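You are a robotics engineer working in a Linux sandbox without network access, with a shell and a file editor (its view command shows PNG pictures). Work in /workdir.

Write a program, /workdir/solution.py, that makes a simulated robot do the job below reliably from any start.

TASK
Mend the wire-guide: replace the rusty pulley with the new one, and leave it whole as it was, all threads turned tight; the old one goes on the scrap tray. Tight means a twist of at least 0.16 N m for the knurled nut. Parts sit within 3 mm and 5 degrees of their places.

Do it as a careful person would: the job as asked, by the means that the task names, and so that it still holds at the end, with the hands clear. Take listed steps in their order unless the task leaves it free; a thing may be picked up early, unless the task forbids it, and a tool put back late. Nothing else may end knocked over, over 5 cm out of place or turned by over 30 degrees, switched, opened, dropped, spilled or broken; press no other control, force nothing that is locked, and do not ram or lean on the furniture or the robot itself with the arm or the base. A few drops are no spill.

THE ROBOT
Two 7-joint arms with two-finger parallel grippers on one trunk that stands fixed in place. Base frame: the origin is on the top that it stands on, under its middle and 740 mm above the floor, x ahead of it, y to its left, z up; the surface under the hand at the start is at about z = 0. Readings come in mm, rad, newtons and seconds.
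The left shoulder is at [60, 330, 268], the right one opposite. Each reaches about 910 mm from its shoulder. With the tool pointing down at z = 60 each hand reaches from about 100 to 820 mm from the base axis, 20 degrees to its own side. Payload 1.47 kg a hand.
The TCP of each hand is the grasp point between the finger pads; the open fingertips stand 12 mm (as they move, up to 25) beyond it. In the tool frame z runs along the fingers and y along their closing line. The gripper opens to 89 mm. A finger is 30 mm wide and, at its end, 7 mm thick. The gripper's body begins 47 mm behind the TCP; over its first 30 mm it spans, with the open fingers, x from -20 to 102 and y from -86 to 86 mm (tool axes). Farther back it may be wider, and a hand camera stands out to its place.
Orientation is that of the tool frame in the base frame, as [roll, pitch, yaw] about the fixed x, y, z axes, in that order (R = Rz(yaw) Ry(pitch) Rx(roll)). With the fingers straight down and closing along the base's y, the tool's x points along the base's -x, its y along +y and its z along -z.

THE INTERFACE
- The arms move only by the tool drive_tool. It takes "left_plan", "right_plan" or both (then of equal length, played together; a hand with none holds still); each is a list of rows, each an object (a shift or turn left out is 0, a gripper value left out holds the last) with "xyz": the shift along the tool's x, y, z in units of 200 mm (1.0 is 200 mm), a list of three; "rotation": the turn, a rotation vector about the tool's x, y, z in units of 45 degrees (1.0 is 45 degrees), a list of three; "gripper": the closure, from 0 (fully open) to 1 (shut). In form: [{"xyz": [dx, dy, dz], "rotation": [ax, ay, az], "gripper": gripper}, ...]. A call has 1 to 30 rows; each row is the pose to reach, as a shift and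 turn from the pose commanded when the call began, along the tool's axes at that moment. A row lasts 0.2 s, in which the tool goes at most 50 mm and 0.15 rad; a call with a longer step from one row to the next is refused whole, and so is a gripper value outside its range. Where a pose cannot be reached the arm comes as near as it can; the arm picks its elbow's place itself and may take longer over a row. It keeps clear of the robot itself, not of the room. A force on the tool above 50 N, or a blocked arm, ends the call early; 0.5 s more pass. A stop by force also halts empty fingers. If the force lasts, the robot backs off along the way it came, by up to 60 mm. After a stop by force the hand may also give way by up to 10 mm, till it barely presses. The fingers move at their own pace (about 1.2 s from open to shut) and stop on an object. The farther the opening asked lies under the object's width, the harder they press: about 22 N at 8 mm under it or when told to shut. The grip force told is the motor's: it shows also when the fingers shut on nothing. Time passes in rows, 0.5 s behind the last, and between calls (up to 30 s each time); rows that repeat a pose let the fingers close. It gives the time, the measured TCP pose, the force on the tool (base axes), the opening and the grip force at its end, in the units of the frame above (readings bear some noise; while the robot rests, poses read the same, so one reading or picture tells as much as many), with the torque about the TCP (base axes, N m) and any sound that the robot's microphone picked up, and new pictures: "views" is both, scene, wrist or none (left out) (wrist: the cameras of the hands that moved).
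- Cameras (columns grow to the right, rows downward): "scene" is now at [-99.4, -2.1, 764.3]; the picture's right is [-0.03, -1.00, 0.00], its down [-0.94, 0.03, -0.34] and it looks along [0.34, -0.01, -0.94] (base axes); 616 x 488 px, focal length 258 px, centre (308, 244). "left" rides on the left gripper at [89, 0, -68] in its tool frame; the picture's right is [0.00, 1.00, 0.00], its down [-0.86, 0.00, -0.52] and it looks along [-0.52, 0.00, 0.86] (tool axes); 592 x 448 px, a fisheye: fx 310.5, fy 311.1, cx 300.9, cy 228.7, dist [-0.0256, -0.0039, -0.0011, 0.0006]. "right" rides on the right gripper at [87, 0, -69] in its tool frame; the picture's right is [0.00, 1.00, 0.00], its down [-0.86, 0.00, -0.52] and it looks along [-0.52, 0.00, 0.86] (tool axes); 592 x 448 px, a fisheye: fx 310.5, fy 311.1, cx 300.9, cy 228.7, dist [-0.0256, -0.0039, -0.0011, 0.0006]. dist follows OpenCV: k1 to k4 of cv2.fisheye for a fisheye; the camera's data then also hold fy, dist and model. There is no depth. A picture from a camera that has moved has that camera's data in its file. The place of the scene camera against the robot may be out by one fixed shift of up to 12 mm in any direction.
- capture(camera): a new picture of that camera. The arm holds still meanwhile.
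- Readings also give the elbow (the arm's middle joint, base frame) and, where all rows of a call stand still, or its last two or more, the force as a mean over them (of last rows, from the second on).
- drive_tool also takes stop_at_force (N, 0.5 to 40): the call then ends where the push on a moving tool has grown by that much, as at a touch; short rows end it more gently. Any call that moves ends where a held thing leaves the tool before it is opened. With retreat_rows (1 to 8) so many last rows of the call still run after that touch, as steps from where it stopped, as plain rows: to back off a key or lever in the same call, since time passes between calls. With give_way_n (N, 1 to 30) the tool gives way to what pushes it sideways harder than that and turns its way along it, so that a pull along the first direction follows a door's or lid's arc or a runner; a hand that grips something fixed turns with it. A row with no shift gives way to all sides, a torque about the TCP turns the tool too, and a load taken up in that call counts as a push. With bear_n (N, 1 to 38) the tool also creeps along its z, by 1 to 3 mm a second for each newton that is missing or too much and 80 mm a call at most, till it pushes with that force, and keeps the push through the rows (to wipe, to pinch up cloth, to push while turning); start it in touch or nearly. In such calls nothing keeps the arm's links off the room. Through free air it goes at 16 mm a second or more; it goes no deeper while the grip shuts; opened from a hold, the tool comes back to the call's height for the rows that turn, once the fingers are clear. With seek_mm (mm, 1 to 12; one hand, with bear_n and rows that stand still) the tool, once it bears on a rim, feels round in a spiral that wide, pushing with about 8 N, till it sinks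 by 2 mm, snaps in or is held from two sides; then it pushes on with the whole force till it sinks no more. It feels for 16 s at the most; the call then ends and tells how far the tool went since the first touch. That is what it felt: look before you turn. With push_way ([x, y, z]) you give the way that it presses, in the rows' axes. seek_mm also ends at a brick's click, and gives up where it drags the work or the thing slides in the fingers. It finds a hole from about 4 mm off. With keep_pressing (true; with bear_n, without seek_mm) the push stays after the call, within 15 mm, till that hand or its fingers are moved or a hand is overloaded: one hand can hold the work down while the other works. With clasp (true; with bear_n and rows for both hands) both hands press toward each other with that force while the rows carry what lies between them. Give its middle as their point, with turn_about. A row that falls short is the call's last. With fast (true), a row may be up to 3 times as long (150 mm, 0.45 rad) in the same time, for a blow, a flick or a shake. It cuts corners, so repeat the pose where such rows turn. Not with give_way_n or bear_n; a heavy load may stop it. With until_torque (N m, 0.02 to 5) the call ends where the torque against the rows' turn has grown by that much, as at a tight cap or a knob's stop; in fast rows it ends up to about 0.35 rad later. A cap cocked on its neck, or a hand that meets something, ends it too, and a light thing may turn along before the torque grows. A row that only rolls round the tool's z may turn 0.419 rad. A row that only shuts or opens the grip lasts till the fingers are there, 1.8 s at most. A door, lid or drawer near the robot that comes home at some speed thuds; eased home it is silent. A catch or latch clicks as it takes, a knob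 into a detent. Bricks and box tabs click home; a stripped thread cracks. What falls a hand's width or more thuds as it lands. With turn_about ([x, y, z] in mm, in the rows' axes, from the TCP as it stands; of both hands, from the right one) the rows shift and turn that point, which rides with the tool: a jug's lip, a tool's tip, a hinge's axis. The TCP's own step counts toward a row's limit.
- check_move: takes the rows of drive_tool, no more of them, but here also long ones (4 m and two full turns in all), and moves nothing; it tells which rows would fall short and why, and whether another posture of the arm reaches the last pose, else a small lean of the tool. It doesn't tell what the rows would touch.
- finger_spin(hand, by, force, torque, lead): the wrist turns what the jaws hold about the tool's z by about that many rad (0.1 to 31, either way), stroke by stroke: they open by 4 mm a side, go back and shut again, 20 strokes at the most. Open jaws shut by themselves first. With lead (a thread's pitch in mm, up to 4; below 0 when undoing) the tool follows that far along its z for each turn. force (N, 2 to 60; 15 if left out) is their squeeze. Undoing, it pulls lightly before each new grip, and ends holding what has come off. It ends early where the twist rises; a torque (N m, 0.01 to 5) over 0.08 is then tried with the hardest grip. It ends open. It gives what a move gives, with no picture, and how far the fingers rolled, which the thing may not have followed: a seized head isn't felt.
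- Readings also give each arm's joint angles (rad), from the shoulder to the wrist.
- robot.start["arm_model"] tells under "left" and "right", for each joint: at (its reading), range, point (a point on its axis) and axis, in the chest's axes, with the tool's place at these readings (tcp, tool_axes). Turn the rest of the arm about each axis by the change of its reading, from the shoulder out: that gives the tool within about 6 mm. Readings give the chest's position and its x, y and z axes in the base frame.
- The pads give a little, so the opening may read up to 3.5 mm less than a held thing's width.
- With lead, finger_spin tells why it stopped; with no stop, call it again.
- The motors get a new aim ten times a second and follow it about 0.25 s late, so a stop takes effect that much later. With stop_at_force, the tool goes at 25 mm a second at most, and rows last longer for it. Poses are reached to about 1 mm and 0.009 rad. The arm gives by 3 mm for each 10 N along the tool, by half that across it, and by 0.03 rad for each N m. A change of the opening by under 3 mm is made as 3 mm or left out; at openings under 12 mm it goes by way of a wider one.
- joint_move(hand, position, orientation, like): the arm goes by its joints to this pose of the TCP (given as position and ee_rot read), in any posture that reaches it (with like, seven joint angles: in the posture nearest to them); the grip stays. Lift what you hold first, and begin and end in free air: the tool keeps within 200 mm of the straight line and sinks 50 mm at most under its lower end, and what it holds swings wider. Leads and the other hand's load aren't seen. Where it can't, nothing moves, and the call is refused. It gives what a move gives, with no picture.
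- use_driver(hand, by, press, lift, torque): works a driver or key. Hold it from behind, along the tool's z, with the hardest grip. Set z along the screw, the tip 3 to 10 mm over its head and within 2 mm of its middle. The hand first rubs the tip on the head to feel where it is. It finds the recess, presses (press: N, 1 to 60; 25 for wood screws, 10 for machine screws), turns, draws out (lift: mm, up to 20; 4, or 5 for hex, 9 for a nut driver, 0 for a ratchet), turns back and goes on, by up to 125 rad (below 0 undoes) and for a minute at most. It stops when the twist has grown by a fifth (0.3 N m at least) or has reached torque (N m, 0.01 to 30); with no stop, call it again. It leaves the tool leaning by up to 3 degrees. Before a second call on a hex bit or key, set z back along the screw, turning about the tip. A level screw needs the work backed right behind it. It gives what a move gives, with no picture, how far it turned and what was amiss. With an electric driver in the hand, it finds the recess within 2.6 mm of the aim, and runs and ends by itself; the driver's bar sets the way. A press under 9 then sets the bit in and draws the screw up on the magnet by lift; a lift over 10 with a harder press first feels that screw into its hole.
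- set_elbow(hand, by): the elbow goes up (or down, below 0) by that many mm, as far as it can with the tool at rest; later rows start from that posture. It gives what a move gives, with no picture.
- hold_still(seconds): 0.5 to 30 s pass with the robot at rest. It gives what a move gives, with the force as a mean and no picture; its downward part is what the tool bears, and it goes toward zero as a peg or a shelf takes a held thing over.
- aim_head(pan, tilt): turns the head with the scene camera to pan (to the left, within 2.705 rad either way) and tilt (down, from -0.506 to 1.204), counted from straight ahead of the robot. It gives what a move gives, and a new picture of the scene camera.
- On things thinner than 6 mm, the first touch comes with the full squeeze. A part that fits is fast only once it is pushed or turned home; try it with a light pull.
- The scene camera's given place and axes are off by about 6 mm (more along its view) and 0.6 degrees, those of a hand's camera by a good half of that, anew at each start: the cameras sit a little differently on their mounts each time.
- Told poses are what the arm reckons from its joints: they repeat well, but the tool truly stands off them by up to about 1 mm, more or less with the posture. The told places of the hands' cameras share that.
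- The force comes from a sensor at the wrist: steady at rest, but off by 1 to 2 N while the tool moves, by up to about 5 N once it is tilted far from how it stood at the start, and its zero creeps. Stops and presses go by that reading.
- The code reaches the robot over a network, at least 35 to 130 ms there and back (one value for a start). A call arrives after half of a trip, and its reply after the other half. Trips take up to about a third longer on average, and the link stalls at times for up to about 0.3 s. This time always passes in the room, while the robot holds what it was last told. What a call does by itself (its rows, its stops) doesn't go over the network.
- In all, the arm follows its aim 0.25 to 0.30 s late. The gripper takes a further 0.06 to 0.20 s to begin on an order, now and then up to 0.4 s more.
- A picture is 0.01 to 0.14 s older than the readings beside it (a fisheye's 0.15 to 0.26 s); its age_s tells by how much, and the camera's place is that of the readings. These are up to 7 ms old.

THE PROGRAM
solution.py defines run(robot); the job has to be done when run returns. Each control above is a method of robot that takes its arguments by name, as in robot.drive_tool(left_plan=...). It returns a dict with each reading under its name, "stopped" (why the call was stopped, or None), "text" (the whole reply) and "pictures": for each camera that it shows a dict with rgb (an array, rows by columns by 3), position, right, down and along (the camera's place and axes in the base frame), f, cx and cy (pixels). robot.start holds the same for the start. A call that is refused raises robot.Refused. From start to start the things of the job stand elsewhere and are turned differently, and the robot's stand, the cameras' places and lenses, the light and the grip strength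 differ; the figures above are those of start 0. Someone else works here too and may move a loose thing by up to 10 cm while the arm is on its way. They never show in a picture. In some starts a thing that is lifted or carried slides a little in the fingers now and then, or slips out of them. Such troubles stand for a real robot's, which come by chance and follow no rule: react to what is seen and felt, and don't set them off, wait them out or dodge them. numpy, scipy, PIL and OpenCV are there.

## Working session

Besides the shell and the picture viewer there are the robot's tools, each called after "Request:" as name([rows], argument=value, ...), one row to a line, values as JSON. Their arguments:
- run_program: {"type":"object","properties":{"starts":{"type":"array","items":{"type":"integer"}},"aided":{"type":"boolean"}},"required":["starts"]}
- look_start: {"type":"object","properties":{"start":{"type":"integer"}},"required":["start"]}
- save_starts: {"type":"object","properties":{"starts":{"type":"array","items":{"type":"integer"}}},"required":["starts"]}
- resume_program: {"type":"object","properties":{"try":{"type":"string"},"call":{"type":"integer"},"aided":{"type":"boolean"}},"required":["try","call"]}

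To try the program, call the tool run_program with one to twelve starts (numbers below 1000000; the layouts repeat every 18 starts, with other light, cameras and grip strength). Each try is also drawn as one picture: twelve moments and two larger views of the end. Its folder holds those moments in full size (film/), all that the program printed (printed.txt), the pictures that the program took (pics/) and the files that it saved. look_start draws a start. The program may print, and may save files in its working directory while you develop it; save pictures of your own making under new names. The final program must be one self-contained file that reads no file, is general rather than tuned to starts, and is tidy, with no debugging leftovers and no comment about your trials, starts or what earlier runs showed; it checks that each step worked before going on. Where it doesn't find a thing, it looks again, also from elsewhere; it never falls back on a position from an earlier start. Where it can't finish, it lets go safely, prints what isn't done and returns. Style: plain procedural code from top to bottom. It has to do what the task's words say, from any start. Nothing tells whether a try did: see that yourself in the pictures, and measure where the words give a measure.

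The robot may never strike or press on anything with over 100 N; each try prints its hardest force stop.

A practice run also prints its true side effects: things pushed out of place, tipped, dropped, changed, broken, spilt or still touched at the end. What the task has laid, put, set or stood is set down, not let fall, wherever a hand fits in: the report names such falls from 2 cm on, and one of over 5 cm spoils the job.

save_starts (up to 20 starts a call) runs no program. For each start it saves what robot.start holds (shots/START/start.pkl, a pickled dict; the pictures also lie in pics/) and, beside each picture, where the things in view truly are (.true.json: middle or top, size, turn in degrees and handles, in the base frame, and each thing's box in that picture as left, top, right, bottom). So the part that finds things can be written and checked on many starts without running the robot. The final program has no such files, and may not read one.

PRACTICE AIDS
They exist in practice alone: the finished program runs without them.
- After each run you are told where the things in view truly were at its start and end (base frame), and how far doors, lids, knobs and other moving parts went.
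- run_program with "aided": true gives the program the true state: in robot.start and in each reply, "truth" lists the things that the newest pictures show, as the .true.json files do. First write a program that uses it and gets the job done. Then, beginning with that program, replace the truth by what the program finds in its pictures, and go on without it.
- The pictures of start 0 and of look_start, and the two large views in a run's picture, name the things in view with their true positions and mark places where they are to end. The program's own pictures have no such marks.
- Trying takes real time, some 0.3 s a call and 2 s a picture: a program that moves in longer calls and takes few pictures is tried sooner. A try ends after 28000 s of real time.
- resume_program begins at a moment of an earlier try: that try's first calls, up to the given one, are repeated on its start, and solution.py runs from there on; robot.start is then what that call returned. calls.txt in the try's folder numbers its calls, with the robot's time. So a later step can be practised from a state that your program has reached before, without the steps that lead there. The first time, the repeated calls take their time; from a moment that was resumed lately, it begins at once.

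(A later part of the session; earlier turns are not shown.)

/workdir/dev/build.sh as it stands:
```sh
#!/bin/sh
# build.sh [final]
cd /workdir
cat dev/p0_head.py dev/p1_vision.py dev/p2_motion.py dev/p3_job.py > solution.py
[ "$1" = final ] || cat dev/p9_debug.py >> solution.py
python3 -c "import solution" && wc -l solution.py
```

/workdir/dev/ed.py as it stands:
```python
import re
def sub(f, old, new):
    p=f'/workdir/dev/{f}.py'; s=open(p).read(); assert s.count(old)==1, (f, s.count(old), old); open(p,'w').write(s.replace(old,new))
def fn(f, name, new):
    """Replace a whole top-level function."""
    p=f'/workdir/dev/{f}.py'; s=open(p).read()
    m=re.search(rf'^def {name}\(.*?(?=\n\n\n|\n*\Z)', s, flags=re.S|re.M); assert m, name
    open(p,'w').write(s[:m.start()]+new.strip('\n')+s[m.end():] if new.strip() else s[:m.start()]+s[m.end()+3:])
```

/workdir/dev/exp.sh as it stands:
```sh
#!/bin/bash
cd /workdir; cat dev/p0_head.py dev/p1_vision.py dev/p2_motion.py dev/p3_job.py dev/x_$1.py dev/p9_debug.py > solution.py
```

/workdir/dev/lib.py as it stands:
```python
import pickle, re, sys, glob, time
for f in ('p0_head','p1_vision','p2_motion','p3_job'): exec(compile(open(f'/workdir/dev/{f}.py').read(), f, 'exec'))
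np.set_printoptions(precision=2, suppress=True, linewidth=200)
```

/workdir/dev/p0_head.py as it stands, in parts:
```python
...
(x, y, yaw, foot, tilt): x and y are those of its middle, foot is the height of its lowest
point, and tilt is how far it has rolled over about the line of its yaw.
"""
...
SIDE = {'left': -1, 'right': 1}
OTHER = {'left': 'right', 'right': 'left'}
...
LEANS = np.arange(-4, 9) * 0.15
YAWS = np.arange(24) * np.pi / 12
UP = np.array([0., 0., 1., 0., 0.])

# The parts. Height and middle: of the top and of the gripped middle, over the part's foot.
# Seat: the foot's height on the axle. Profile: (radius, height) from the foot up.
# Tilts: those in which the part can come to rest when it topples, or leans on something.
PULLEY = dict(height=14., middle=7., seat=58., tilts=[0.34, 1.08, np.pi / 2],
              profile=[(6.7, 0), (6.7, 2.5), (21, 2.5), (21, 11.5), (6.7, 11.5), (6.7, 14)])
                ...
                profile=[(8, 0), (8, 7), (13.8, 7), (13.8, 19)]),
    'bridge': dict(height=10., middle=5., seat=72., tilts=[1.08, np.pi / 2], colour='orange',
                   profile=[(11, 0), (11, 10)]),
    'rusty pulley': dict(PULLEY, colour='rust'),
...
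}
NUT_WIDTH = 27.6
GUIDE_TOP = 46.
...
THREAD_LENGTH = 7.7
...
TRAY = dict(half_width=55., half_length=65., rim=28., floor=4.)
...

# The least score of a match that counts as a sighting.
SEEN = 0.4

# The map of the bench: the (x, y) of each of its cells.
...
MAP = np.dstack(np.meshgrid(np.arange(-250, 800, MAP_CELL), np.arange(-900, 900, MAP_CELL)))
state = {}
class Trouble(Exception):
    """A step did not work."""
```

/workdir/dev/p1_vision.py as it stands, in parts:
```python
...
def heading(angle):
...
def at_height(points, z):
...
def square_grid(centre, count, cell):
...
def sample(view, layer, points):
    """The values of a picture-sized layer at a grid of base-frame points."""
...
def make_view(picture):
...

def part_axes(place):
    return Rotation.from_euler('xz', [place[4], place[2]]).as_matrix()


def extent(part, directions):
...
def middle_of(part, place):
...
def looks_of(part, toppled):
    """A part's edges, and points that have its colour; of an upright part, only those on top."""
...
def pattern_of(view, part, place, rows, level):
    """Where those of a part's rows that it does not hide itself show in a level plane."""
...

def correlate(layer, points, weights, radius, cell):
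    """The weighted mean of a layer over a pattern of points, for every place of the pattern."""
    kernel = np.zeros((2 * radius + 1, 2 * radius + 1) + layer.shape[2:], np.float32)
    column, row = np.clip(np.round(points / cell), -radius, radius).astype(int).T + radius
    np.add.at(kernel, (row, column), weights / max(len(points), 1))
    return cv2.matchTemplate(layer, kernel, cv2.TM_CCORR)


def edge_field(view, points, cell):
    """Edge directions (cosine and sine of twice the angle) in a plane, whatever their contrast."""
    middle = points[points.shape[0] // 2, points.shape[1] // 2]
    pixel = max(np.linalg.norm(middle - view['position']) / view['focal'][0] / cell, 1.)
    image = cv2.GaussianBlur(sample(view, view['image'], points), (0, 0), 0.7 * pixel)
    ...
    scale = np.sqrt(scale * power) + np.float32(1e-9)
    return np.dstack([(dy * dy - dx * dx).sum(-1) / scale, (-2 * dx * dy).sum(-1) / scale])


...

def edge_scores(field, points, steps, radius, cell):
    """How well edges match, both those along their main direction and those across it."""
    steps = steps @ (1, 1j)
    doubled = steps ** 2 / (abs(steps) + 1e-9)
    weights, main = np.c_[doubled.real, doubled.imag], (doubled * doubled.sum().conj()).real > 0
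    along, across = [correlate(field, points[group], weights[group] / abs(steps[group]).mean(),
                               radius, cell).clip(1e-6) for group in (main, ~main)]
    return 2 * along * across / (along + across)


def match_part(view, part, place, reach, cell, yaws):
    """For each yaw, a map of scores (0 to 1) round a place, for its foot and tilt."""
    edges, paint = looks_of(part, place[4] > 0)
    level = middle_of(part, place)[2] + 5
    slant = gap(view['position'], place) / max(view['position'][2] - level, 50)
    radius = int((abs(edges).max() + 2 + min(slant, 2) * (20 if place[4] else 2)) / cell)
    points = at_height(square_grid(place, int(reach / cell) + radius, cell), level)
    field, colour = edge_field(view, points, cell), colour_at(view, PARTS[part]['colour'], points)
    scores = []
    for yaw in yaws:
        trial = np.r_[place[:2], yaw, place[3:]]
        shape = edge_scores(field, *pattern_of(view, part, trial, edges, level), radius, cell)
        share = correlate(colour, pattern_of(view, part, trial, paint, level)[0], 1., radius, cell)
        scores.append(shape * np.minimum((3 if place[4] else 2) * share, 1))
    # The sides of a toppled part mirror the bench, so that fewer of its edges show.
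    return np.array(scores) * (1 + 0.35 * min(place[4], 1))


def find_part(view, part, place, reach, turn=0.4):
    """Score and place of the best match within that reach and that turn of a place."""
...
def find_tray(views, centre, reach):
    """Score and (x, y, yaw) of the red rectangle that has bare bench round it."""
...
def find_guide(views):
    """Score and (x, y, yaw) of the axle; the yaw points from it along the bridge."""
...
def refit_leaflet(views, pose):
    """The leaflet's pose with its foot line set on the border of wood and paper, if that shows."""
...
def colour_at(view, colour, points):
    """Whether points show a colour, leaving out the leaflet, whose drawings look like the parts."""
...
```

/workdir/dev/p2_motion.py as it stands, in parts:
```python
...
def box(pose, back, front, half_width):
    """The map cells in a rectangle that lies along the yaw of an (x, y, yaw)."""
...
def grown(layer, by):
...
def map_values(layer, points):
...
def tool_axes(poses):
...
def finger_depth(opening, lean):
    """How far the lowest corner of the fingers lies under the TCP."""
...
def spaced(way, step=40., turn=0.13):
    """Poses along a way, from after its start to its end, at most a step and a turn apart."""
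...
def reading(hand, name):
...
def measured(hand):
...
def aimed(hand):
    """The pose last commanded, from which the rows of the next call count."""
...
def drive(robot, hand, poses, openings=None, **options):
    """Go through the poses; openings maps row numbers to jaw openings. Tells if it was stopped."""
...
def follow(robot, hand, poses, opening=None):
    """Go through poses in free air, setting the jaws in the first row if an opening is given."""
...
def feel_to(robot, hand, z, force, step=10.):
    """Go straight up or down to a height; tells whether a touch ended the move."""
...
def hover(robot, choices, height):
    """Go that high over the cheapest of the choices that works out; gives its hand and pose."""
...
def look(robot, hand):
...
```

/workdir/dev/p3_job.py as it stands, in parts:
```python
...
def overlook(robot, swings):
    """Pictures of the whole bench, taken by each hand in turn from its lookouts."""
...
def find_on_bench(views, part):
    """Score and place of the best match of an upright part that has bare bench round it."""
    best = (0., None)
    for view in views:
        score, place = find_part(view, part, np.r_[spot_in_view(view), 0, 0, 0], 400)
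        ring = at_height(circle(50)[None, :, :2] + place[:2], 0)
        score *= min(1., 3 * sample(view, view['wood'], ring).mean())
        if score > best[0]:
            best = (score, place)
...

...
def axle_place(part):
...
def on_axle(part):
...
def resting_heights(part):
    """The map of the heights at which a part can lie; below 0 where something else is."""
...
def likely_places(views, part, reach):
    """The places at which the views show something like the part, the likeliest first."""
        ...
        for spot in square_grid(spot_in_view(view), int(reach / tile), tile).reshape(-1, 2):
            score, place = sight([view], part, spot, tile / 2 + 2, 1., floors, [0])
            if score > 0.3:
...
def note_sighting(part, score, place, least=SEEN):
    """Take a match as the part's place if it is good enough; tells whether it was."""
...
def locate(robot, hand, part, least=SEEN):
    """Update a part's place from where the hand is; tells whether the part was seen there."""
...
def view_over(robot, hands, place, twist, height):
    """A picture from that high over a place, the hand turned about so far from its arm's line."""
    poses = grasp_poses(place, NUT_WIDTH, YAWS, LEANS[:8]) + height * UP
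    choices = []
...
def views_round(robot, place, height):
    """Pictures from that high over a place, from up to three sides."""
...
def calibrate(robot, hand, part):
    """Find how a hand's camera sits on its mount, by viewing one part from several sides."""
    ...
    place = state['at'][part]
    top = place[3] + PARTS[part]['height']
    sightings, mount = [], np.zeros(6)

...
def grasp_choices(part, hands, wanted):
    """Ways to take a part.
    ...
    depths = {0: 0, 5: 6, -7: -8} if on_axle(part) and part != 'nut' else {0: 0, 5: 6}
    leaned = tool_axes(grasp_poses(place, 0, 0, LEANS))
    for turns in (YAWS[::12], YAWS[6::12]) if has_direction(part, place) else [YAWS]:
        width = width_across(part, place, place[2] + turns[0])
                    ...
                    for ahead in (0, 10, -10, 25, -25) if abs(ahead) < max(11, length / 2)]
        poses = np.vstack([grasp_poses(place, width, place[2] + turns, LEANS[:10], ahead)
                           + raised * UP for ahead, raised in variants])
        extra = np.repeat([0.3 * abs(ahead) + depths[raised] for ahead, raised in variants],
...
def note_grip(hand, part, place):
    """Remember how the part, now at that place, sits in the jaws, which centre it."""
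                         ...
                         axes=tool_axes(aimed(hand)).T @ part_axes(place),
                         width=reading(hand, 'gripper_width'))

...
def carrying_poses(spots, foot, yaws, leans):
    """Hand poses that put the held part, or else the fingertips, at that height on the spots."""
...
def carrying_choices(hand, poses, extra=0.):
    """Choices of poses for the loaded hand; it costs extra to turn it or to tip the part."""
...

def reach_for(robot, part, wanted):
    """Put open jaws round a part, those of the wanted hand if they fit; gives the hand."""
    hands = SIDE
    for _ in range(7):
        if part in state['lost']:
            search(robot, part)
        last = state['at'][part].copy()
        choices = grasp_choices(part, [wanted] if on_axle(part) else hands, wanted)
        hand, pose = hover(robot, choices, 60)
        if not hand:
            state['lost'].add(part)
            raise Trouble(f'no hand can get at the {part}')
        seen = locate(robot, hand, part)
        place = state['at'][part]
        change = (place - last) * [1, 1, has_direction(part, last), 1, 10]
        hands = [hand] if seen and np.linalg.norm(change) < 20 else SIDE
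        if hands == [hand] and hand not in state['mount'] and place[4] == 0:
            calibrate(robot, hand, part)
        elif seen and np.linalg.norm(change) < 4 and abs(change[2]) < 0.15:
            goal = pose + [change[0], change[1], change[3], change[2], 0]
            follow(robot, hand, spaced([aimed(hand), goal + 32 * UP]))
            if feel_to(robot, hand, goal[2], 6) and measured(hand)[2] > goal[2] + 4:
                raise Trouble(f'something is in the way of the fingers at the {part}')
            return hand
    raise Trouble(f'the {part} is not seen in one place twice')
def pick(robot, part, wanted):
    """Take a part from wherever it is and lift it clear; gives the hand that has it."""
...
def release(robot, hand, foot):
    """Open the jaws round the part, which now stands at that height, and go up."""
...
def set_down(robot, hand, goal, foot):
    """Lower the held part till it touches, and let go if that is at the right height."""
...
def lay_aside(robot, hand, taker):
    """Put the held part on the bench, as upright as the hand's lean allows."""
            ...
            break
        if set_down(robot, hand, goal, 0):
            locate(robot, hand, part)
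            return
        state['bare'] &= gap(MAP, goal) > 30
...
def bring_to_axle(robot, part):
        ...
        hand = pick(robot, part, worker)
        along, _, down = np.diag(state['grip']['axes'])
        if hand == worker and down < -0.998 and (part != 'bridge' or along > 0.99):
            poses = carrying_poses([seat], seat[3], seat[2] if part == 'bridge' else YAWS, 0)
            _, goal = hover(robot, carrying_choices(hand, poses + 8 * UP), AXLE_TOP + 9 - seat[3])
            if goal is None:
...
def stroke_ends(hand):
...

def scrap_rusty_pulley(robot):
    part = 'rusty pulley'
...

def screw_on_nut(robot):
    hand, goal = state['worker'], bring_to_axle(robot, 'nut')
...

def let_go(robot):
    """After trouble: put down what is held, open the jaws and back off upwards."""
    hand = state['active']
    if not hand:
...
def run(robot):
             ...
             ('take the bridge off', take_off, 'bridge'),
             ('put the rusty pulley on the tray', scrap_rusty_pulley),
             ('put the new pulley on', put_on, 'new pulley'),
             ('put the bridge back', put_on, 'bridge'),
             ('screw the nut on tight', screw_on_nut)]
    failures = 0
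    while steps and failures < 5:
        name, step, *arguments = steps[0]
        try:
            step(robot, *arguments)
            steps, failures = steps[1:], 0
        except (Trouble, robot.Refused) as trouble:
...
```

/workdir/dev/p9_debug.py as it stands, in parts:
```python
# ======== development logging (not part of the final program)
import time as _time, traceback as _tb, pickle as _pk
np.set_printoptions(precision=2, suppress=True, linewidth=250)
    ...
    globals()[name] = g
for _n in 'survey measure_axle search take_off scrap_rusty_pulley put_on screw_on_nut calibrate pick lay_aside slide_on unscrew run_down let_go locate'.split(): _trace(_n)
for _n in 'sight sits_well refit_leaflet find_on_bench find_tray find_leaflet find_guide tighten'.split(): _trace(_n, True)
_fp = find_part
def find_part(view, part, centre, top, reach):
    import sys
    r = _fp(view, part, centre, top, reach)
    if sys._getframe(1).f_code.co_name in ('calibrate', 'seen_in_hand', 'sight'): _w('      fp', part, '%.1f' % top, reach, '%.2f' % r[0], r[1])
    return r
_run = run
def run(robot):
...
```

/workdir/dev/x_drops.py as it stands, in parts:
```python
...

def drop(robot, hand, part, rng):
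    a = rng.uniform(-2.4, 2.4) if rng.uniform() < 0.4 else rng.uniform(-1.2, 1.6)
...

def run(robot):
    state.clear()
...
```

```bash
cd /workdir && cat > /tmp/e2.py <<'E'
import sys; sys.path.insert(0,'dev')
from ed import *
fn('p1_vision','correlate','''
def correlate(layer, points, weights, radius, cell):
    """The weighted mean of a square layer over a pattern of points, for each of its places."""
    size = len(layer)
    padded, kernel = np.zeros((2, *[cv2.getOptimalDFTSize(size)] * 2), np.float32)
    padded[:size, :size] = layer
    column, row = np.clip(np.round(points / cell), -radius, radius).astype(int).T + radius
    np.add.at(kernel, (row, column), np.float32(weights / max(len(points), 1)))
    product = cv2.mulSpectrums(cv2.dft(padded), cv2.dft(kernel), 0, conjB=True)
    means = cv2.idft(product, flags=cv2.DFT_SCALE | cv2.DFT_REAL_OUTPUT)
    return means[:size - 2 * radius, :size - 2 * radius].copy()
''')
sub('p1_vision',"    return np.dstack([(dy * dy - dx * dx).sum(-1) / scale, (-2 * dx * dy).sum(-1) / scale])","    return (dy * dy - dx * dx).sum(-1) / scale, (-2 * dx * dy).sum(-1) / scale")
fn('p1_vision','edge_scores','''
def edge_scores(field, points, steps, radius, cell):
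    """How well edges match, both those along their main direction and those across it."""
    doubled = (steps @ (1, 1j)) ** 2 / (np.hypot(*steps.T) + 1e-9)
    likeness, scores = np.cos(np.angle(doubled) - np.angle(doubled.sum())), []
    parting = np.clip(0, *np.percentile(likeness, (10, 90)))
    for group in (likeness >= parting, likeness <= parting):
        weights = doubled[group] / abs(doubled[group]).mean()
        scores.append(sum(correlate(layer, points[group], share, radius, cell)
                          for layer, share in zip(field, (weights.real, weights.imag))).clip(1e-6))
    return 2 * scores[0] * scores[1] / (scores[0] + scores[1])
''')
fn('p1_vision','part_axes','''
def part_axes(place):
    return Rotation.from_euler('xyz', [max(place[4], 0), min(place[4], 0), place[2]]).as_matrix()
''')
sub('p0_head',"""point, and tilt is how far it has rolled over about the line of its yaw.""","""point, and tilt is how far it has rolled over about the line of its yaw (below 0: how steeply
that line rises).""")
sub('p0_head',"""    'bridge': dict(height=10., middle=5., seat=72., tilts=[1.08, np.pi / 2], colour='orange',
                   profile=[(11, 0), (11, 10)]),""","""    'bridge': dict(height=10., middle=5., seat=72., colour='orange', profile=[(11, 0), (11, 10)],
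                   tilts=[-1., -0.7, -0.45, -0.26, -0.13, 1.08, np.pi / 2]),""")
sub('p1_vision',"looks_of(part, place[4] > 0)","looks_of(part, place[4] != 0)")
sub('p1_vision',"(1 + 0.35 * min(place[4], 1))","(1 + 0.35 * min(abs(place[4]), 1) ** 0.7)")
sub('p1_vision',"""        shape = edge_scores(field, *pattern_of(view, part, trial, edges, level), radius, cell)""","""        pattern = pattern_of(view, part, trial, edges[::int(1 + cell)], level)
        shape = edge_scores(field, *pattern, radius, cell)""")
sub('p3_job',"""    for view in views:
        tile = view['position'][2] / 3.5
""","""    for view in views:
        floors[grown(sample(view, view['wood'], np.dstack([MAP, floors + 10])) < 0.5, 9) == 0] = -1
    for view in views:
        tile, cell = view['position'][2] / 3.5, 1.8 if part == 'bridge' else 1.
""")
sub('p3_job',"tile / 2 + 2, 1., floors","tile / 2 + 2, cell, floors")
E
python3 /tmp/e2.py; export OMP_NUM_THREADS=1 OPENBLAS_NUM_THREADS=1; (python3 dev/t_drops.py 0 6 10 12 15 18 20 22 28 34 40 44 49 50 51 57 > /tmp/o1 & python3 dev/t_drops.py 1 7 8 16 19 23 25 27 55 59 61 > /tmp/o2; wait); sort -n /tmp/o1 /tmp/o2
```

```text
0 nut ([193, 134, 14], 90) n22 rank [0] [193.2 136.3 2.6 0. 1.6] 11s | 0.60 [193.17 135.07 2.6 0. 1.57] 0s 0.71 0.73 0.73
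1 bridge ([331, 92, 5], 0) n9 rank [0, 2] [324.9 91.8 2.9 0. -0.1] 31s | 0.80 [328.47 91.85 -0.3 0. 0. ] 7s 0.78 0.78 0.81
6 nut ([523, -152, 10], 180) n18 rank [0] [ 521.7 -153.3 0. 0. 3.1] 10s | 0.79 [ 522.29 -153.28 0. 0. 3.14] 0s 0.81 0.74 0.82
7 bridge None n9 rank [] [482.5 31.8 0.1 0. -0.1] 25s
8 rusty None n20 rank [] [458.7 268.7 -2.2 0. 1.1] 12s
10 nut None n22 rank [] [270.2 234. -1.2 0. 0.9] 12s
12 rusty None n22 rank [] [275. 44.6 -1.8 0. 1.6] 14s
15 bridge ([102, 130, 12], 165) n6 rank [0] [102.1 129.6 1. 0. -0.1] 35s | 0.61 [101.46 128.36 0.96 0. -0.13] 8s 0.66 0.56 0.60
16 rusty ([268, 132, 7], 180) n22 rank [0] [266.7 130.9 -2.2 0. 0.3] 14s | 0.71 [266.65 130.91 0. 0. 0. ] 1s 0.72 0.76 0.74
18 nut ([274, -9, 12], 51) n26 rank [0] [271.6 -7.7 -2.6 0. 0.9] 11s | 0.65 [271.63 -8.32 -2.6 0. 0.89] 0s 0.68 0.64 0.56
19 bridge None n7 rank [] [274.6 -39.3 -0.7 0. 0. ] 24s
20 rusty ([292, -52, 17], 180) n17 rank [0] [294.9 -55. -1.6 0. 0.3] 11s | 0.72 [290.66 -53.16 0. 11. 0. ] 1s 0.68 0.67 0.77
22 nut ([329, 227, 14], 90) n26 rank [0] [326.3 228.6 -2.4 0. 1.6] 12s | 0.53 [325.1 227.43 -2.4 0. 1.57] 0s 0.60 0.61 0.67
23 bridge ([266, 103, 5], 180) n11 rank [0] [257.2 109.7 2.1 0. -0.7] 37s | 0.82 [265.63 103.12 1.56 0. 0. ] 8s 0.79 0.73 0.84
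25 bridge ([279, 15, 11], 90) n13 rank [1] [280.1 7.1 -1.1 0. 1.1] 36s | 0.68 [278.27 13.7 -1.02 0. 1.57] 7s 0.73 0.63 0.57
27 new pu ([235, 68, 11], 161) n7 rank [0] [233.9 67.7 1.6 0. 0.3] 3s | 0.90 [233.85 67.06 1.6 0. 0.34] 1s 0.94 0.90 0.80
28 nut ([85, -254, 14], 90) n23 rank [8] [ 79.9 -252.3 2.4 0. 0.9] 12s
34 nut ([308, -126, 10], 180) n24 rank [0] [ 306.2 -125.1 0. 0. 3.1] 11s | 0.77 [ 306.75 -127.52 0. 0. 3.14] 0s 0.77 0.67 0.84
40 nut ([172, 206, 56], 0) n31 rank [0] [170.6 205.5 0. 46. 0. ] 13s | 0.87 [170. 204.93 0. 46. 0. ] 1s 0.87 0.83 0.87
44 nut ([338, 145, 10], 180) n25 rank [0] [336.6 144.7 0. 0. 3.1] 12s | 0.81 [337.16 143.52 0. 0. 3.14] 0s 0.81 0.83 0.84
49 nut ([348, 90, 10], 0) n20 rank [0] [347. 88. 0. 0. 0.] 11s | 0.88 [346.38 88.61 0. 0. 0. ] 0s 0.87 0.84 0.86
50 nut ([279, 83, 10], 0) n20 rank [0] [277.7 81.9 0. 0. 0. ] 10s | 0.86 [277.67 81.86 0. 0. 0. ] 0s 0.84 0.79 0.87
51 nut ([314, 280, 12], 51) n18 rank [0] [310.5 279.5 -1.6 0. 0.9] 11s | 0.58 [309.88 279.46 -1.6 0. 0.89] 0s 0.67 0.65 0.57
55 rusty ([346, 19, 12], 160) n22 rank [0] [345.3 17.3 1. 0. 0.3] 8s | 0.70 [344.09 17.88 0.8 0. 0.34] 1s 0.69 0.76 0.71
57 nut ([237, 151, 12], 51) n18 rank [0] [238.9 148.8 1.6 0. 0.9] 12s | 0.72 [237.67 149.42 1.6 0. 0.89] 0s 0.66 0.83 0.63
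59 bridge ([293, 50, 11], 90) n8 rank [0] [291.9 52.1 -1.7 0. 1.6] 25s | 0.81 [292.51 48.55 -1.74 0. 1.57] 8s 0.78 0.49 0.76
61 new pu ([172, 107, 53], 0) n6 rank [0] [172.6 108. -1.2 46. 0.3] 3s | 0.85 [172.04 105.61 0. 46. 0. ] 1s 0.86 0.81 0.87
```

```bash
cd /workdir && cat > /tmp/e3.py <<'E'
import sys; sys.path.insert(0,'dev')
from ed import *
s=open('dev/p0_head.py').read()
a=s.index('PULLEY = dict'); b=s.index('NUT_WIDTH')
s=s[:a]+'''# Shows: how much of its edges and of its colour is then seen, as its sides mirror the bench.
PULLEY = dict(middle=7., seat=58., tilts=[0.34, 1.08, np.pi / 2], shows=(1., 0.8),
              profile=[(6.7, 0), (6.7, 2.5), (21, 2.5), (21, 11.5), (6.7, 11.5), (6.7, 14)])
PARTS = {
    'nut': dict(middle=13., seat=82., tilts=[0.89, np.pi / 2, np.pi], shows=(0.75, 0.33),
                profile=[(8, 0), (8, 7), (13.8, 7), (13.8, 19)], colour='steel'),
    'bridge': dict(middle=5., seat=72., tilts=[-1., -0.7, -0.45, -0.26, -0.13, 1.08, np.pi / 2],
                   shows=(0.82, 0.95), profile=[(11, 0), (11, 10)], colour='orange'),
    'rusty pulley': dict(PULLEY, colour='rust'),
    'new pulley': dict(PULLEY, colour='blue'),
}
'''+s[b:]
s=s.replace("# The parts. Height and middle: of the top and of the gripped middle, over the part's foot.","# The parts. Middle: the height of the gripped middle over the part's foot.")
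open('dev/p0_head.py','w').write(s)
fn('p1_vision','match_part','''
def match_part(view, part, place, reach, cell, yaws):
    """For each yaw, a map of scores (0 to 1) round a place, for its foot and tilt."""
    edges, paint = looks_of(part, place[4] != 0)
    full_shape, full_share = PARTS[part]['shows'] if place[4] else (1., 0.5)
    level = middle_of(part, place)[2] + 5
    slant = gap(view['position'], place) / max(view['position'][2] - level, 50)
    radius = int((abs(edges).max() + 2 + min(slant, 2) * (20 if place[4] else 2)) / cell)
    points = at_height(square_grid(place, int(reach / cell) + radius, cell), level)
    field, colour = edge_field(view, points, cell), colour_at(view, PARTS[part]['colour'], points)
    scores = []
    for yaw in yaws:
        trial = np.r_[place[:2], yaw, place[3:]]
        pattern = pattern_of(view, part, trial, edges[::int(1 + cell)], level)
        share = correlate(colour, pattern_of(view, part, trial, paint, level)[0], 1., radius, cell)
        scores.append(edge_scores(field, *pattern, radius, cell) / full_shape
                      * np.minimum(share / full_share, 1))
    return np.array(scores)
''')
sub('p3_job',"    top = place[3] + PARTS[part]['height']\n    sightings","    top = middle_of(part, place)[2] + 5.5\n    sightings")
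E
python3 /tmp/e3.py; grep -n "'height'\]" dev/p?_*.py | cut -c1-80; export OMP_NUM_THREADS=1 OPENBLAS_NUM_THREADS=1; (python3 dev/t_drops.py 8 10 12 15 20 32 43 47 55 27 > /tmp/o1 & python3 dev/t_drops.py 1 7 19 23 25 59 > /tmp/o2; wait); sort -n /tmp/o1 /tmp/o2; cat > /tmp/d2.py <<'E'
exec(open('dev/lib.py').read())
from PIL import Image
cases=pickle.load(open('/tmp/cases.pkl','rb'))
Image.fromarray(np.vstack([np.hstack([v[2]['rgb'] for v in cases[i]['views'][:3]]) for i in map(int,sys.argv[1:])])).save('/tmp/a.png')
E
python3 /tmp/d2.py 10 12 28
```

```text
dev/p1_vision.py:304:    return np.concatenate([flat + pose[:2], (up * LEAFLET['
dev/p1_vision.py:321:            layer = papery(at_height(grid, up * LEAFLET['he
dev/p2_motion.py:52:                                        (4, LEAFLET['run'] -
1 bridge ([331, 92, 5], 0) n2 rank [0, 1] [328.5 91.8 -0.3 0. 0. ] 31s | 0.80 [328.47 91.85 -0.3 0. 0. ] 10s 0.78 0.78 0.81
7 bridge None n1 rank [] [482.5 31.8 0.1 0. -0.1] 25s
8 rusty None n4 rank [] [313.4 28.7 -1. 0. 0.3] 12s
10 nut None n23 rank [] [270.2 234. -1.2 0. 0.9] 12s
12 rusty None n6 rank [] [275. 44.6 -1.8 0. 1.6] 14s
15 bridge ([102, 130, 12], 165) n1 rank [0] [102.1 129.6 1. 0. -0.1] 34s | 0.69 [101.46 128.36 0.96 0. -0.13] 8s 0.74 0.64 0.67
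19 bridge None n1 rank [] [270.5 -33.4 -0.5 0. -0.3] 23s
20 rusty ([292, -52, 17], 180) n5 rank [0] [294.9 -55. -1.6 0. 0.3] 10s | 0.72 [290.66 -53.16 0. 11. 0. ] 1s 0.68 0.67 0.77
23 bridge ([266, 103, 5], 180) n1 rank [0] [264.4 104. 1.6 0. -0.1] 37s | 0.83 [265.63 102.77 1.56 0. 0. ] 8s 0.79 0.73 0.84
25 bridge ([279, 15, 11], 90) n1 rank [0] [278.4 15.9 2.2 0. 1.6] 36s | 0.61 [277.85 13.47 -1.02 0. 1.57] 7s 0.66 0.56 0.52
27 new pu ([235, 68, 11], 161) n2 rank [0] [233.9 67.7 1.6 0. 0.3] 3s | 0.77 [233.85 67.06 1.8 0. 0.34] 1s 0.80 0.77 0.68
32 rusty None n5 rank [] [252.1 44. 0. 0. 0. ] 14s
43 rusty None n4 rank [] [237.4 209.4 -1.8 0. 0.3] 10s
47 rusty None n8 rank [] [302.2 119.5 0. 0. 0. ] 14s
55 rusty ([346, 19, 12], 160) n4 rank [0] [345.3 17.3 1. 0. 0.3] 8s | 0.60 [344.09 17.88 0.8 0. 0.34] 1s 0.60 0.66 0.61
59 bridge ([293, 50, 11], 90) n1 rank [0] [287.7 49.9 1.4 0. 1.1] 25s | 0.69 [292.52 48.73 -1.74 0. 1.57] 8s 0.70 0.44 0.68
```

View /tmp/a.png

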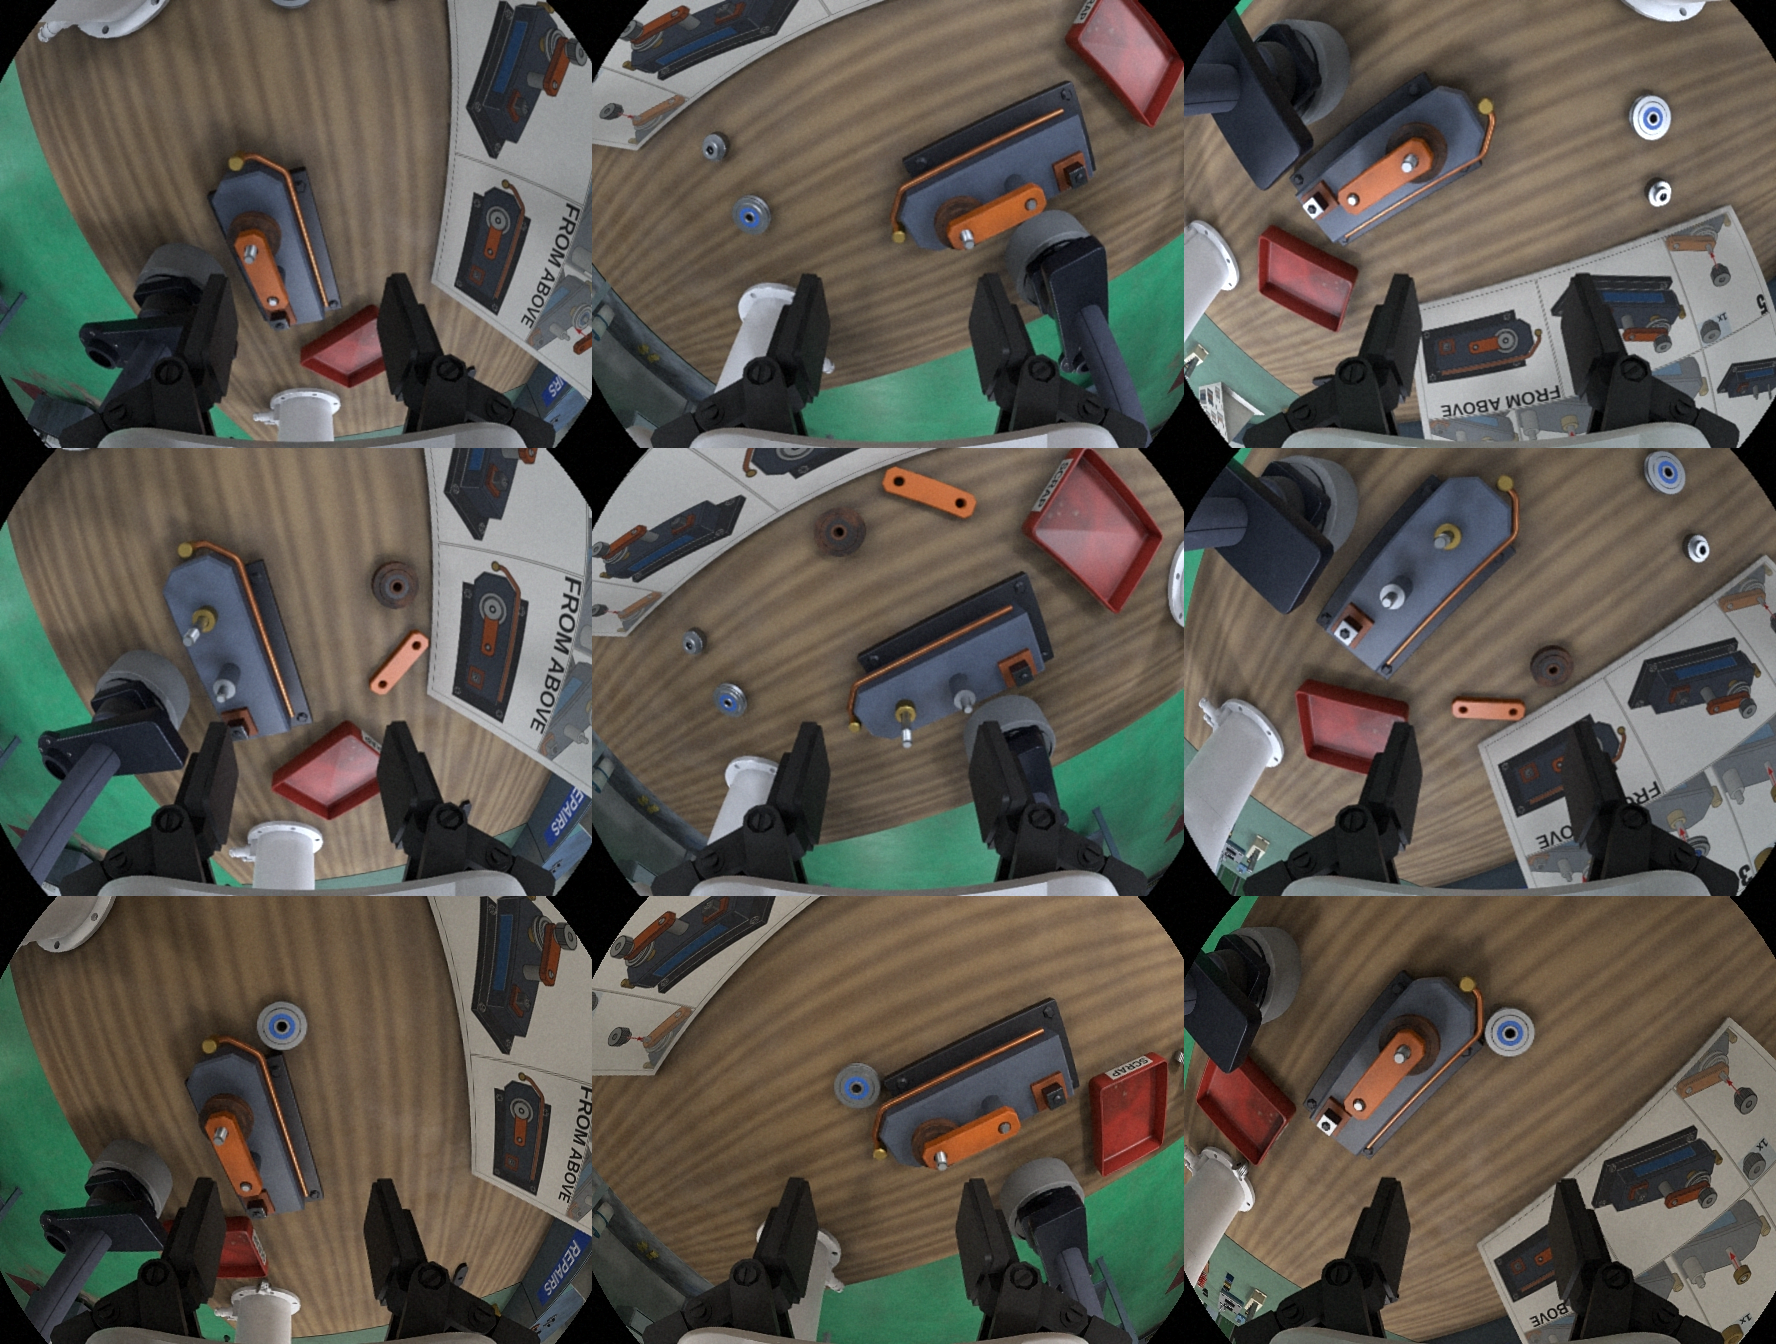

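```bash
cd /workdir && cat > dev/t_survey.py <<'E'
exec(open('/workdir/dev/lib.py').read())
sys.path.insert(0,'/workdir/dev'); import vis
for r in sys.argv[1:]:
    try: st=pickle.load(open(r+'/state.pkl','rb'))
    except Exception: continue
    state.clear(); state.update(st)
    views=[make_view(vis.load(f)) for f in sorted(glob.glob(r+'/pics/*.png'))[3:9]]
    g,p=find_guide(views),find_on_bench(views,'new pulley')
    print(r[5:],'%.2f'%g[0],(g[1]-st['guide']).round(1),'%.2f'%p[0],(p[1]-st['at']['new pulley'])[:2].round(),flush=True)
E
export OMP_NUM_THREADS=1 OPENBLAS_NUM_THREADS=1; (python3 dev/t_survey.py runs/020_* > /tmp/o1 & python3 dev/t_survey.py runs/017_* runs/019_start10 > /tmp/o2; wait); cat /tmp/o1 /tmp/o2
```

```text
020_start18 0.47 [ 7.8 -1.   0. ] 0.66 [0. 0.]
020_start19 0.58 [-0.1  0.   0. ] 0.72 [0. 0.]
020_start20 0.11 [  4.1 -99.4   3.1] 0.62 [0. 0.]
020_start21 0.45 [ 0.1 -0.   0. ] 0.65 [0. 0.]
020_start22 0.50 [ 0.1  0.  -0. ] 0.57 [0. 0.]
020_start23 0.48 [-0.1  0.   0. ] 0.68 [0. 0.]
020_start24 0.49 [-0.2  0.   0. ] 0.72 [0. 0.]
020_start25 0.51 [-0.7  0.   0.2] 0.66 [0. 0.]
020_start26 0.43 [ 0. -0.  0.] 0.70 [0. 0.]
020_start27 0.45 [ 0.1 -0.   0. ] 0.65 [ 0. -0.]
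020_start28 0.47 [-0.1 -0.   0. ] 0.73 [0. 0.]
020_start29 0.47 [-0.9  0.   0.2] 0.65 [0. 0.]
017_start10 0.46 [ 0.1 -0.   0. ] 0.71 [ 1. 11.]
017_start11 0.48 [ 0.1 -0.   0. ] 0.64 [4. 2.]
017_start13 0.44 [ 0.1 -0.   0. ] 0.68 [0. 0.]
017_start16 0.48 [-0.1  0.   0. ] 0.53 [-0.  0.]
017_start17 0.51 [-0.7 -0.1  0.2] 0.61 [0. 0.]
017_start3 0.44 [-0.1 -0.   0. ] 0.67 [0. 0.]
017_start4 0.52 [-0.2 -0.   0. ] 0.60 [0. 0.]
017_start5 0.46 [-1.4  0.2 -0. ] 0.72 [0. 0.]
017_start7 0.48 [-0.2  0.   0. ] 0.68 [-0.  0.]
017_start8 0.47 [ 0.1 -0.   0. ] 0.75 [0. 0.]
017_start9 0.46 [ 0.1 -0.   0. ] 0.63 [0. 0.]
019_start10 0.48 [-2.9 -9.6  0.1] 0.70 [0. 0.]
```

```bash
cd /workdir && cat > /tmp/e4.py <<'E'
import sys; sys.path.insert(0,'dev')
from ed import *
fn('p1_vision','edge_scores','''
def edge_scores(field, points, steps, radius, cell, both_ways):
    """How well edges match; if asked, both those along their main direction and those across."""
    doubled = (steps @ (1, 1j)) ** 2 / (np.hypot(*steps.T) + 1e-9)
    likeness, scores = np.cos(np.angle(doubled) - np.angle(doubled.sum())), []
    parting = np.clip(0, *np.percentile(likeness, (10, 90)))
    for group in (likeness >= parting, likeness <= parting) if both_ways else [slice(None)]:
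        weights = doubled[group] / abs(doubled[group]).mean()
        scores.append(sum(correlate(layer, points[group], share, radius, cell)
                          for layer, share in zip(field, (weights.real, weights.imag))))
    return 1 / np.mean(1 / np.maximum(scores, 1e-6), 0)
''')
sub('p1_vision',"edge_scores(field, *pattern, radius, cell) / full_shape","edge_scores(field, *pattern, radius, cell, place[4] != 0) / full_shape")
E
python3 /tmp/e4.py; export OMP_NUM_THREADS=1 OPENBLAS_NUM_THREADS=1; (python3 dev/t_survey.py runs/020_* > /tmp/o1 & python3 dev/t_survey.py runs/017_* runs/019_start10 > /tmp/o2; wait); cat /tmp/o1 /tmp/o2 | cut -c5-; grep -h "find_guide" runs/020_*/log.txt runs/017_*/log.txt | awk '{printf $3" "}'
```

```text
start18 0.49 [-0.  0.  0.] 0.66 [0. 0.]
start19 0.58 [-0.  0.  0.] 0.72 [0. 0.]
start20 0.47 [ 0.1 -0.   0. ] 0.62 [0. 0.]
start21 0.47 [ 0.1  0.  -0. ] 0.65 [0. 0.]
start22 0.48 [-3.2  5.3 -0.2] 0.57 [0. 0.]
start23 0.49 [0.1 0.  0. ] 0.68 [0. 0.]
start24 0.53 [-0.  0.  0.] 0.72 [0. 0.]
start25 0.50 [-0.  0.  0.] 0.66 [0. 0.]
start26 0.44 [ 0.  0. -0.] 0.71 [0. 0.]
start27 0.47 [ 0.1 -0.   0. ] 0.65 [ 0. -0.]
start28 0.49 [-0.1 -0.  -0. ] 0.73 [0. 0.]
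start29 0.53 [-0.  0.  0.] 0.65 [0. 0.]
start10 0.50 [ 2.9 10.6 -0. ] 0.71 [ 1. 11.]
start11 0.50 [ 0.1 -0.  -0. ] 0.64 [0. 0.]
start13 0.47 [ 0.1  0.  -0. ] 0.68 [0. 0.]
start16 0.49 [-0.1  0.   0. ] 0.54 [0. 0.]
start17 0.52 [-0.1 -0.  -0. ] 0.61 [0. 0.]
start3 0.46 [-0.1  0.  -0. ] 0.68 [0. 0.]
start4 0.50 [-0.2 -0.   0. ] 0.61 [0. 0.]
start5 0.48 [ 0. -0. -0.] 0.72 [0. 0.]
start7 0.51 [-0.  0.  0.] 0.68 [-0.  0.]
start8 0.49 [ 0.1  0.  -0. ] 0.75 [0. 0.]
start9 0.46 [ 0.1 -0.   0. ] 0.64 [ 0. -0.]
start10 0.49 [-0.  0.  0.] 0.70 [0. 0.]
0.49 0.58 0.47 0.47 0.48 0.49 0.53 0.50 0.45 0.48 0.49 0.54 0.48 0.51 0.48 0.49 0.53 0.48 0.51 0.49 0.51 0.50 0.46 
```

```bash
cd /workdir && cat > /tmp/e5.py <<'E'
import sys; sys.path.insert(0,'dev')
from ed import *
sub('p0_head',"# The least score of a match that counts as a sighting.\nSEEN = 0.4\n","# The least score of a match that counts as a sighting, and that of one beyond doubt.\nSEEN = 0.4\nSURE = 0.63\n")
fn('p3_job','search','''
def close_looks(robot, part):
    """Sightings of a lost part from close by: first round its last place, then all over."""
    for reach in (300, 450):
        views = (views_round(robot, np.r_[state['at'][part][:3], 0, 0], 170) if reach == 300
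                 else overlook(robot, (-1.2, -0.1, 0.95)))
        if views and state['leaflet'] is not None:
            state['leaflet'] = refit_leaflet(views, state['leaflet'])
        for place in likely_places(views, part, reach)[:3]:
            close = views_round(robot, place, 65)
            if close:
                yield sight(close, part, place, 16, 0.6, resting_heights(part), (0, 5, 8, 11, 14))


def search(robot, part):
    """Find where and how a lost part lies; a weak match is taken only if none is better."""
    best = (0., None)
    for count, sighting in enumerate(close_looks(robot, part)):
        best = max(best, sighting, key=lambda match: match[0])
        if best[0] > 0.55 - 0.04 * count:
            break
    if not note_sighting(part, *best):
        raise Trouble(f'the {part} is not to be seen')
''')
fn('p3_job','grasp_poses','''
def grasp_poses(place, width, yaws, leans, ahead=0., middle=6.):
    """Hand poses whose pads' ends hold a middle that high over a place, so far to the camera."""
    yaw, lean = [grid.ravel() for grid in np.meshgrid(yaws, leans)]
    back = ahead + (middle + 2) * np.tan(lean)
    return np.c_[place[:2] - (back * heading(yaw)).T, place[3] + finger_depth(width, lean) + 1.2,
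                 yaw, lean]
''')
sub('p3_job',"""        poses = np.vstack([grasp_poses(place, width, place[2] + turns, LEANS[:10], ahead)
""","""        poses = np.vstack([grasp_poses(place, width, place[2] + turns, LEANS[:10], ahead, middle)
""")
sub('p3_job',"""    leaned = tool_axes(grasp_poses(place, 0, 0, LEANS))
""","""    leaned, middle = tool_axes(grasp_poses(place, 0, 0, LEANS)), middle_of(part, place)[2] - place[3]
""")
sub('p3_job',"""                         width=reading(hand, 'gripper_width'))""","""                         width=reading(hand, 'gripper_width'), toppled=place[4] != 0)""")
fn('p3_job','reach_for','''
def reach_for(robot, part, wanted):
    """Put open jaws round a part, those of the wanted hand if they fit; gives the hand."""
    hands = SIDE
    for _ in range(7):
        if part in state['lost']:
            search(robot, part)
        last = state['at'][part].copy()
        choices = grasp_choices(part, [wanted] if on_axle(part) else hands, wanted)
        hand, pose = hover(robot, choices, 60)
        if not hand:
            raise Trouble(f'no hand can get at the {part}')
        hands = [hand] if locate(robot, hand, part) else SIDE
        x, y, turn = (state['at'][part] - last)[:3]
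        if hands == [hand] and hand not in state['mount'] and last[4] == 0:
            calibrate(robot, hand, part)
        elif hands == [hand] and np.hypot(x, y) < 4 and abs(turn) < 0.15:
            goal = pose + [x, y, 0, turn, 0]
            follow(robot, hand, spaced([aimed(hand), goal + 32 * UP]))
            if feel_to(robot, hand, goal[2], 6) and measured(hand)[2] > goal[2] + 4:
                raise Trouble(f'something is in the way of the fingers at the {part}')
            return hand
    raise Trouble(f'the {part} is not seen in one place twice')
''')
sub('p3_job',"""        if set_down(robot, hand, goal, 0):
            locate(robot, hand, part)
""","""        if set_down(robot, hand, goal, 0):
            locate(robot, hand, part, SURE)
""")
sub('p3_job',"""        along, _, down = np.diag(state['grip']['axes'])
        if hand == worker and down < -0.998 and (part != 'bridge' or along > 0.99):
""","""        along, _, down = np.diag(state['grip']['axes'])
        square = down < -0.998 and (part != 'bridge' or along > 0.99)
        if hand == worker and square and not state['grip']['toppled']:
""")
fn('p3_job','scrap_rusty_pulley','''
def on_tray(part):
    inside = box(state['tray'], -TRAY['half_width'], TRAY['half_width'], TRAY['half_length'])
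    return part not in state['lost'] and map_values(inside, state['at'][part])


def locate_tray(views, reach):
    score, tray = find_tray(views, state['tray'], reach)
    if score < SEEN:
        state['lost'].add('tray')
        raise Trouble('the tray is not to be seen')
    state['tray'] = tray
    state['lost'].discard('tray')


def put_on_tray(robot, part):
    if 'tray' in state['lost']:
        locate_tray(overlook(robot, (-1.2, -0.1, 0.95)), 400)
    if part in state['lost']:
        search(robot, part)
        if on_tray(part) and not grasp_choices(part, SIDE, state['worker']):
            return
    hand = pick(robot, part, state['worker'])
    for _ in range(6):
        last = state['tray']
        poses = carrying_poses([last], TRAY['floor'], last[2] + YAWS, LEANS)
        _, goal = hover(robot, carrying_choices(hand, poses), 60)
        if goal is None:
            lay_aside(robot, hand, OTHER[hand])
            hand = pick(robot, part, OTHER[hand])
            continue
        locate_tray([look(robot, hand)], 130)
        goal[:2] += (state['tray'] - last)[:2]
        if gap(state['tray'], last) < 12 and set_down(robot, hand, goal, TRAY['floor']):
            if not locate(robot, hand, part):
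                search(robot, part)
            if on_tray(part):
                return
            break
    raise Trouble(f'the {part} is not on the tray')
''')
sub('p3_job',"('put the rusty pulley on the tray', scrap_rusty_pulley)","('put the rusty pulley on the tray', put_on_tray, 'rusty pulley')")
sub('p3_job',"('screw the nut on tight', screw_on_nut)]","('screw the nut on tight', screw_on, 'nut')]")
fn('p3_job','screw_on_nut','''
def screw_on(robot, part):
    hand, goal = state['worker'], bring_to_axle(robot, part)
    no_torque = reading(hand, 'moment')[2]
    slide_on(robot, hand, goal, THREAD_LENGTH + 2.5)
    state['at'][part] = axle_place(part) + [0, 0, 0, THREAD_LENGTH, 0]
    state['held'] = None
    regrip(robot, hand, stroke_ends(hand)[1])
    drive(robot, hand, [aimed(hand) - 0.8 * UP])
    run_down(robot, hand)
    state['twist'] = tighten(robot, hand, no_torque)
    note_grip(hand, part, state['at'][part])
    release(robot, hand, PARTS[part]['seat'])
    check_seated(robot, hand, part)
''')
sub('p3_job',"""    while steps and failures < 5:
        name, step, *arguments = steps[0]
        try:
            step(robot, *arguments)
""","""    while steps and failures < 12:
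        name, step, *parts = steps[0]
        try:
            step(robot, *parts)
""")
sub('p3_job',"""            let_go(robot)
""","""            let_go(robot)
            state['lost'].update(parts)
""")
sub('p9_debug',"scrap_rusty_pulley put_on screw_on_nut","put_on_tray put_on screw_on")
sub('p9_debug',"""def find_part(view, part, centre, top, reach):
    import sys
    r = _fp(view, part, centre, top, reach)
    if sys._getframe(1).f_code.co_name in ('calibrate', 'seen_in_hand', 'sight'): _w('      fp', part, '%.1f' % top, reach, '%.2f' % r[0], r[1])
    return r
""","""def find_part(view, part, *a):
    r = _fp(view, part, *a)
    if _sys._getframe(1).f_code.co_name in ('calibrate', 'locate'): _w('    found', part, '%.2f' % r[0], r[1])
    return r
_si = sight
def sight(views, part, spot, reach, *a):
    r = _si(views, part, spot, reach, *a)
    if reach == 16: _w('    sight', part, len(views), '%.2f' % r[0], r[1])
    return r
""")
sub('p9_debug',"for _n in 'sight sits_well","for _n in 'sits_well")
sub('p9_debug',"import time as _time,","import sys as _sys, time as _time,")
E
python3 /tmp/e5.py && dev/build.sh && grep -n "capture" runs/020_start18/log.txt | sed -n 11,13p | cut -c1-60; for s in 18 22 25 23; do echo $s; grep -B3 -m1 "nut\[[^ ]*/\(90\|51\|180\)" runs/020_start$s/log.txt | cut -c1-90; done
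```

```text
1536 solution.py
73:  #76 capture right new[74,225,7]178/0 bridge[170,44,77]-
77:  #80 capture right new[74,225,7]178/0 bridge[170,44,77]-
83:  #84 capture right new[74,225,7]178/0 bridge[170,44,77]-
18
  #115 194.3 drive r 1  [168.8, 70.9, 136.1] [0.0, 2.878] F [0.2, 0.9, -0.2] M 0.0 w 26.8 
  #116 196.1 drive r 3  [181.1, 96.4, 136.8] [0.0, 2.876] F [0.0, 0.6, 0.3] M 0.01 w 40.8 
  #118 199.9 drive r 15  [189.0, 115.6, 196.3] [-0.005, 1.309] F [0.3, 0.5, 0.5] M 0.0 w 6
  #120 capture right new[74,225,7]178/0 bridge[170,44,77]-90/0 nut[193,134,14]-35/90 rusty
22
  #91 183.5 drive r 1  [171.3, -30.4, 136.3] [0.0, 2.527] F [0.1, -0.1, -0.5] M 0.0 w 26.6
  #92 185.2 drive r 3  [193.5, -47.4, 136.1] [-0.002, 2.529] F [0.0, 0.0, 0.2] M 0.0 w 41.
  #94 188.7 drive r 14  [208.8, -58.3, 195.8] [-0.004, 1.047] F [0.1, -0.3, 0.4] M 0.01 w 
  #96 capture right new[91,210,7]-124/0 bridge[170,-56,77]-90/0 nut[274,-9,12]-26/51 rusty
25
  #91 191.2 drive r 1  [170.8, 69.3, 134.9] [0.005, 2.874] F [0.1, 0.2, -0.9] M 0.0 w 26.6
  #92 193.0 drive r 3  [216.9, 43.6, 135.1] [0.003, 2.874] F [0.0, 0.2, -0.3] M 0.0 w 41.0
  #94 197.2 drive r 17  [237.2, 33.2, 195.9] [-0.002, 1.046] F [0.0, 0.2, -0.3] M 0.0 w 60
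  #96 capture right new[135,166,7]85/0 bridge[170,44,77]-90/0 nut[308,-126,10]-7/180 rusty
23
  #115 185.1 drive r 1  [169.9, 70.3, 138.2] [0.0, 2.876] F [0.2, 0.0, -0.5] M -0.02 w 27.
  #116 186.8 drive r 3  [220.9, 105.1, 138.2] [0.0, 2.876] F [0.3, -0.3, 0.3] M 0.0 w 41.2
  #118 190.6 drive r 15  [237.3, 116.3, 197.2] [-0.002, 1.316] F [0.2, -0.2, 0.2] M -0.01 
  #120 capture right new[261,227,7]148/0 bridge[170,44,77]-90/0 nut[329,227,14]-133/90 rus
```

```bash
cd /workdir && python3 - <<'E'
s=open('dev/x_drops.py').read()
d=s[s.index('def drop('):s.index('def run(')]
open('dev/x_dropjob.py','w').write('\n\n'+d+'''
_todo = ['nut', 'bridge']; _pick = pick; _rng = []
def pick(robot, part, wanted):
    hand = _pick(robot, part, wanted)
    if not _rng: _rng.append(np.random.default_rng(int(abs(robot.start['pictures']['left']['rgb'].sum()))))
    if part in _todo:
        _todo.remove(part); drop(robot, hand, part, _rng[0]); raise Trouble('test drop')
    return hand
''')
E
dev/exp.sh dropjob; python3 -c "import solution"
```

```text
(no output)
```

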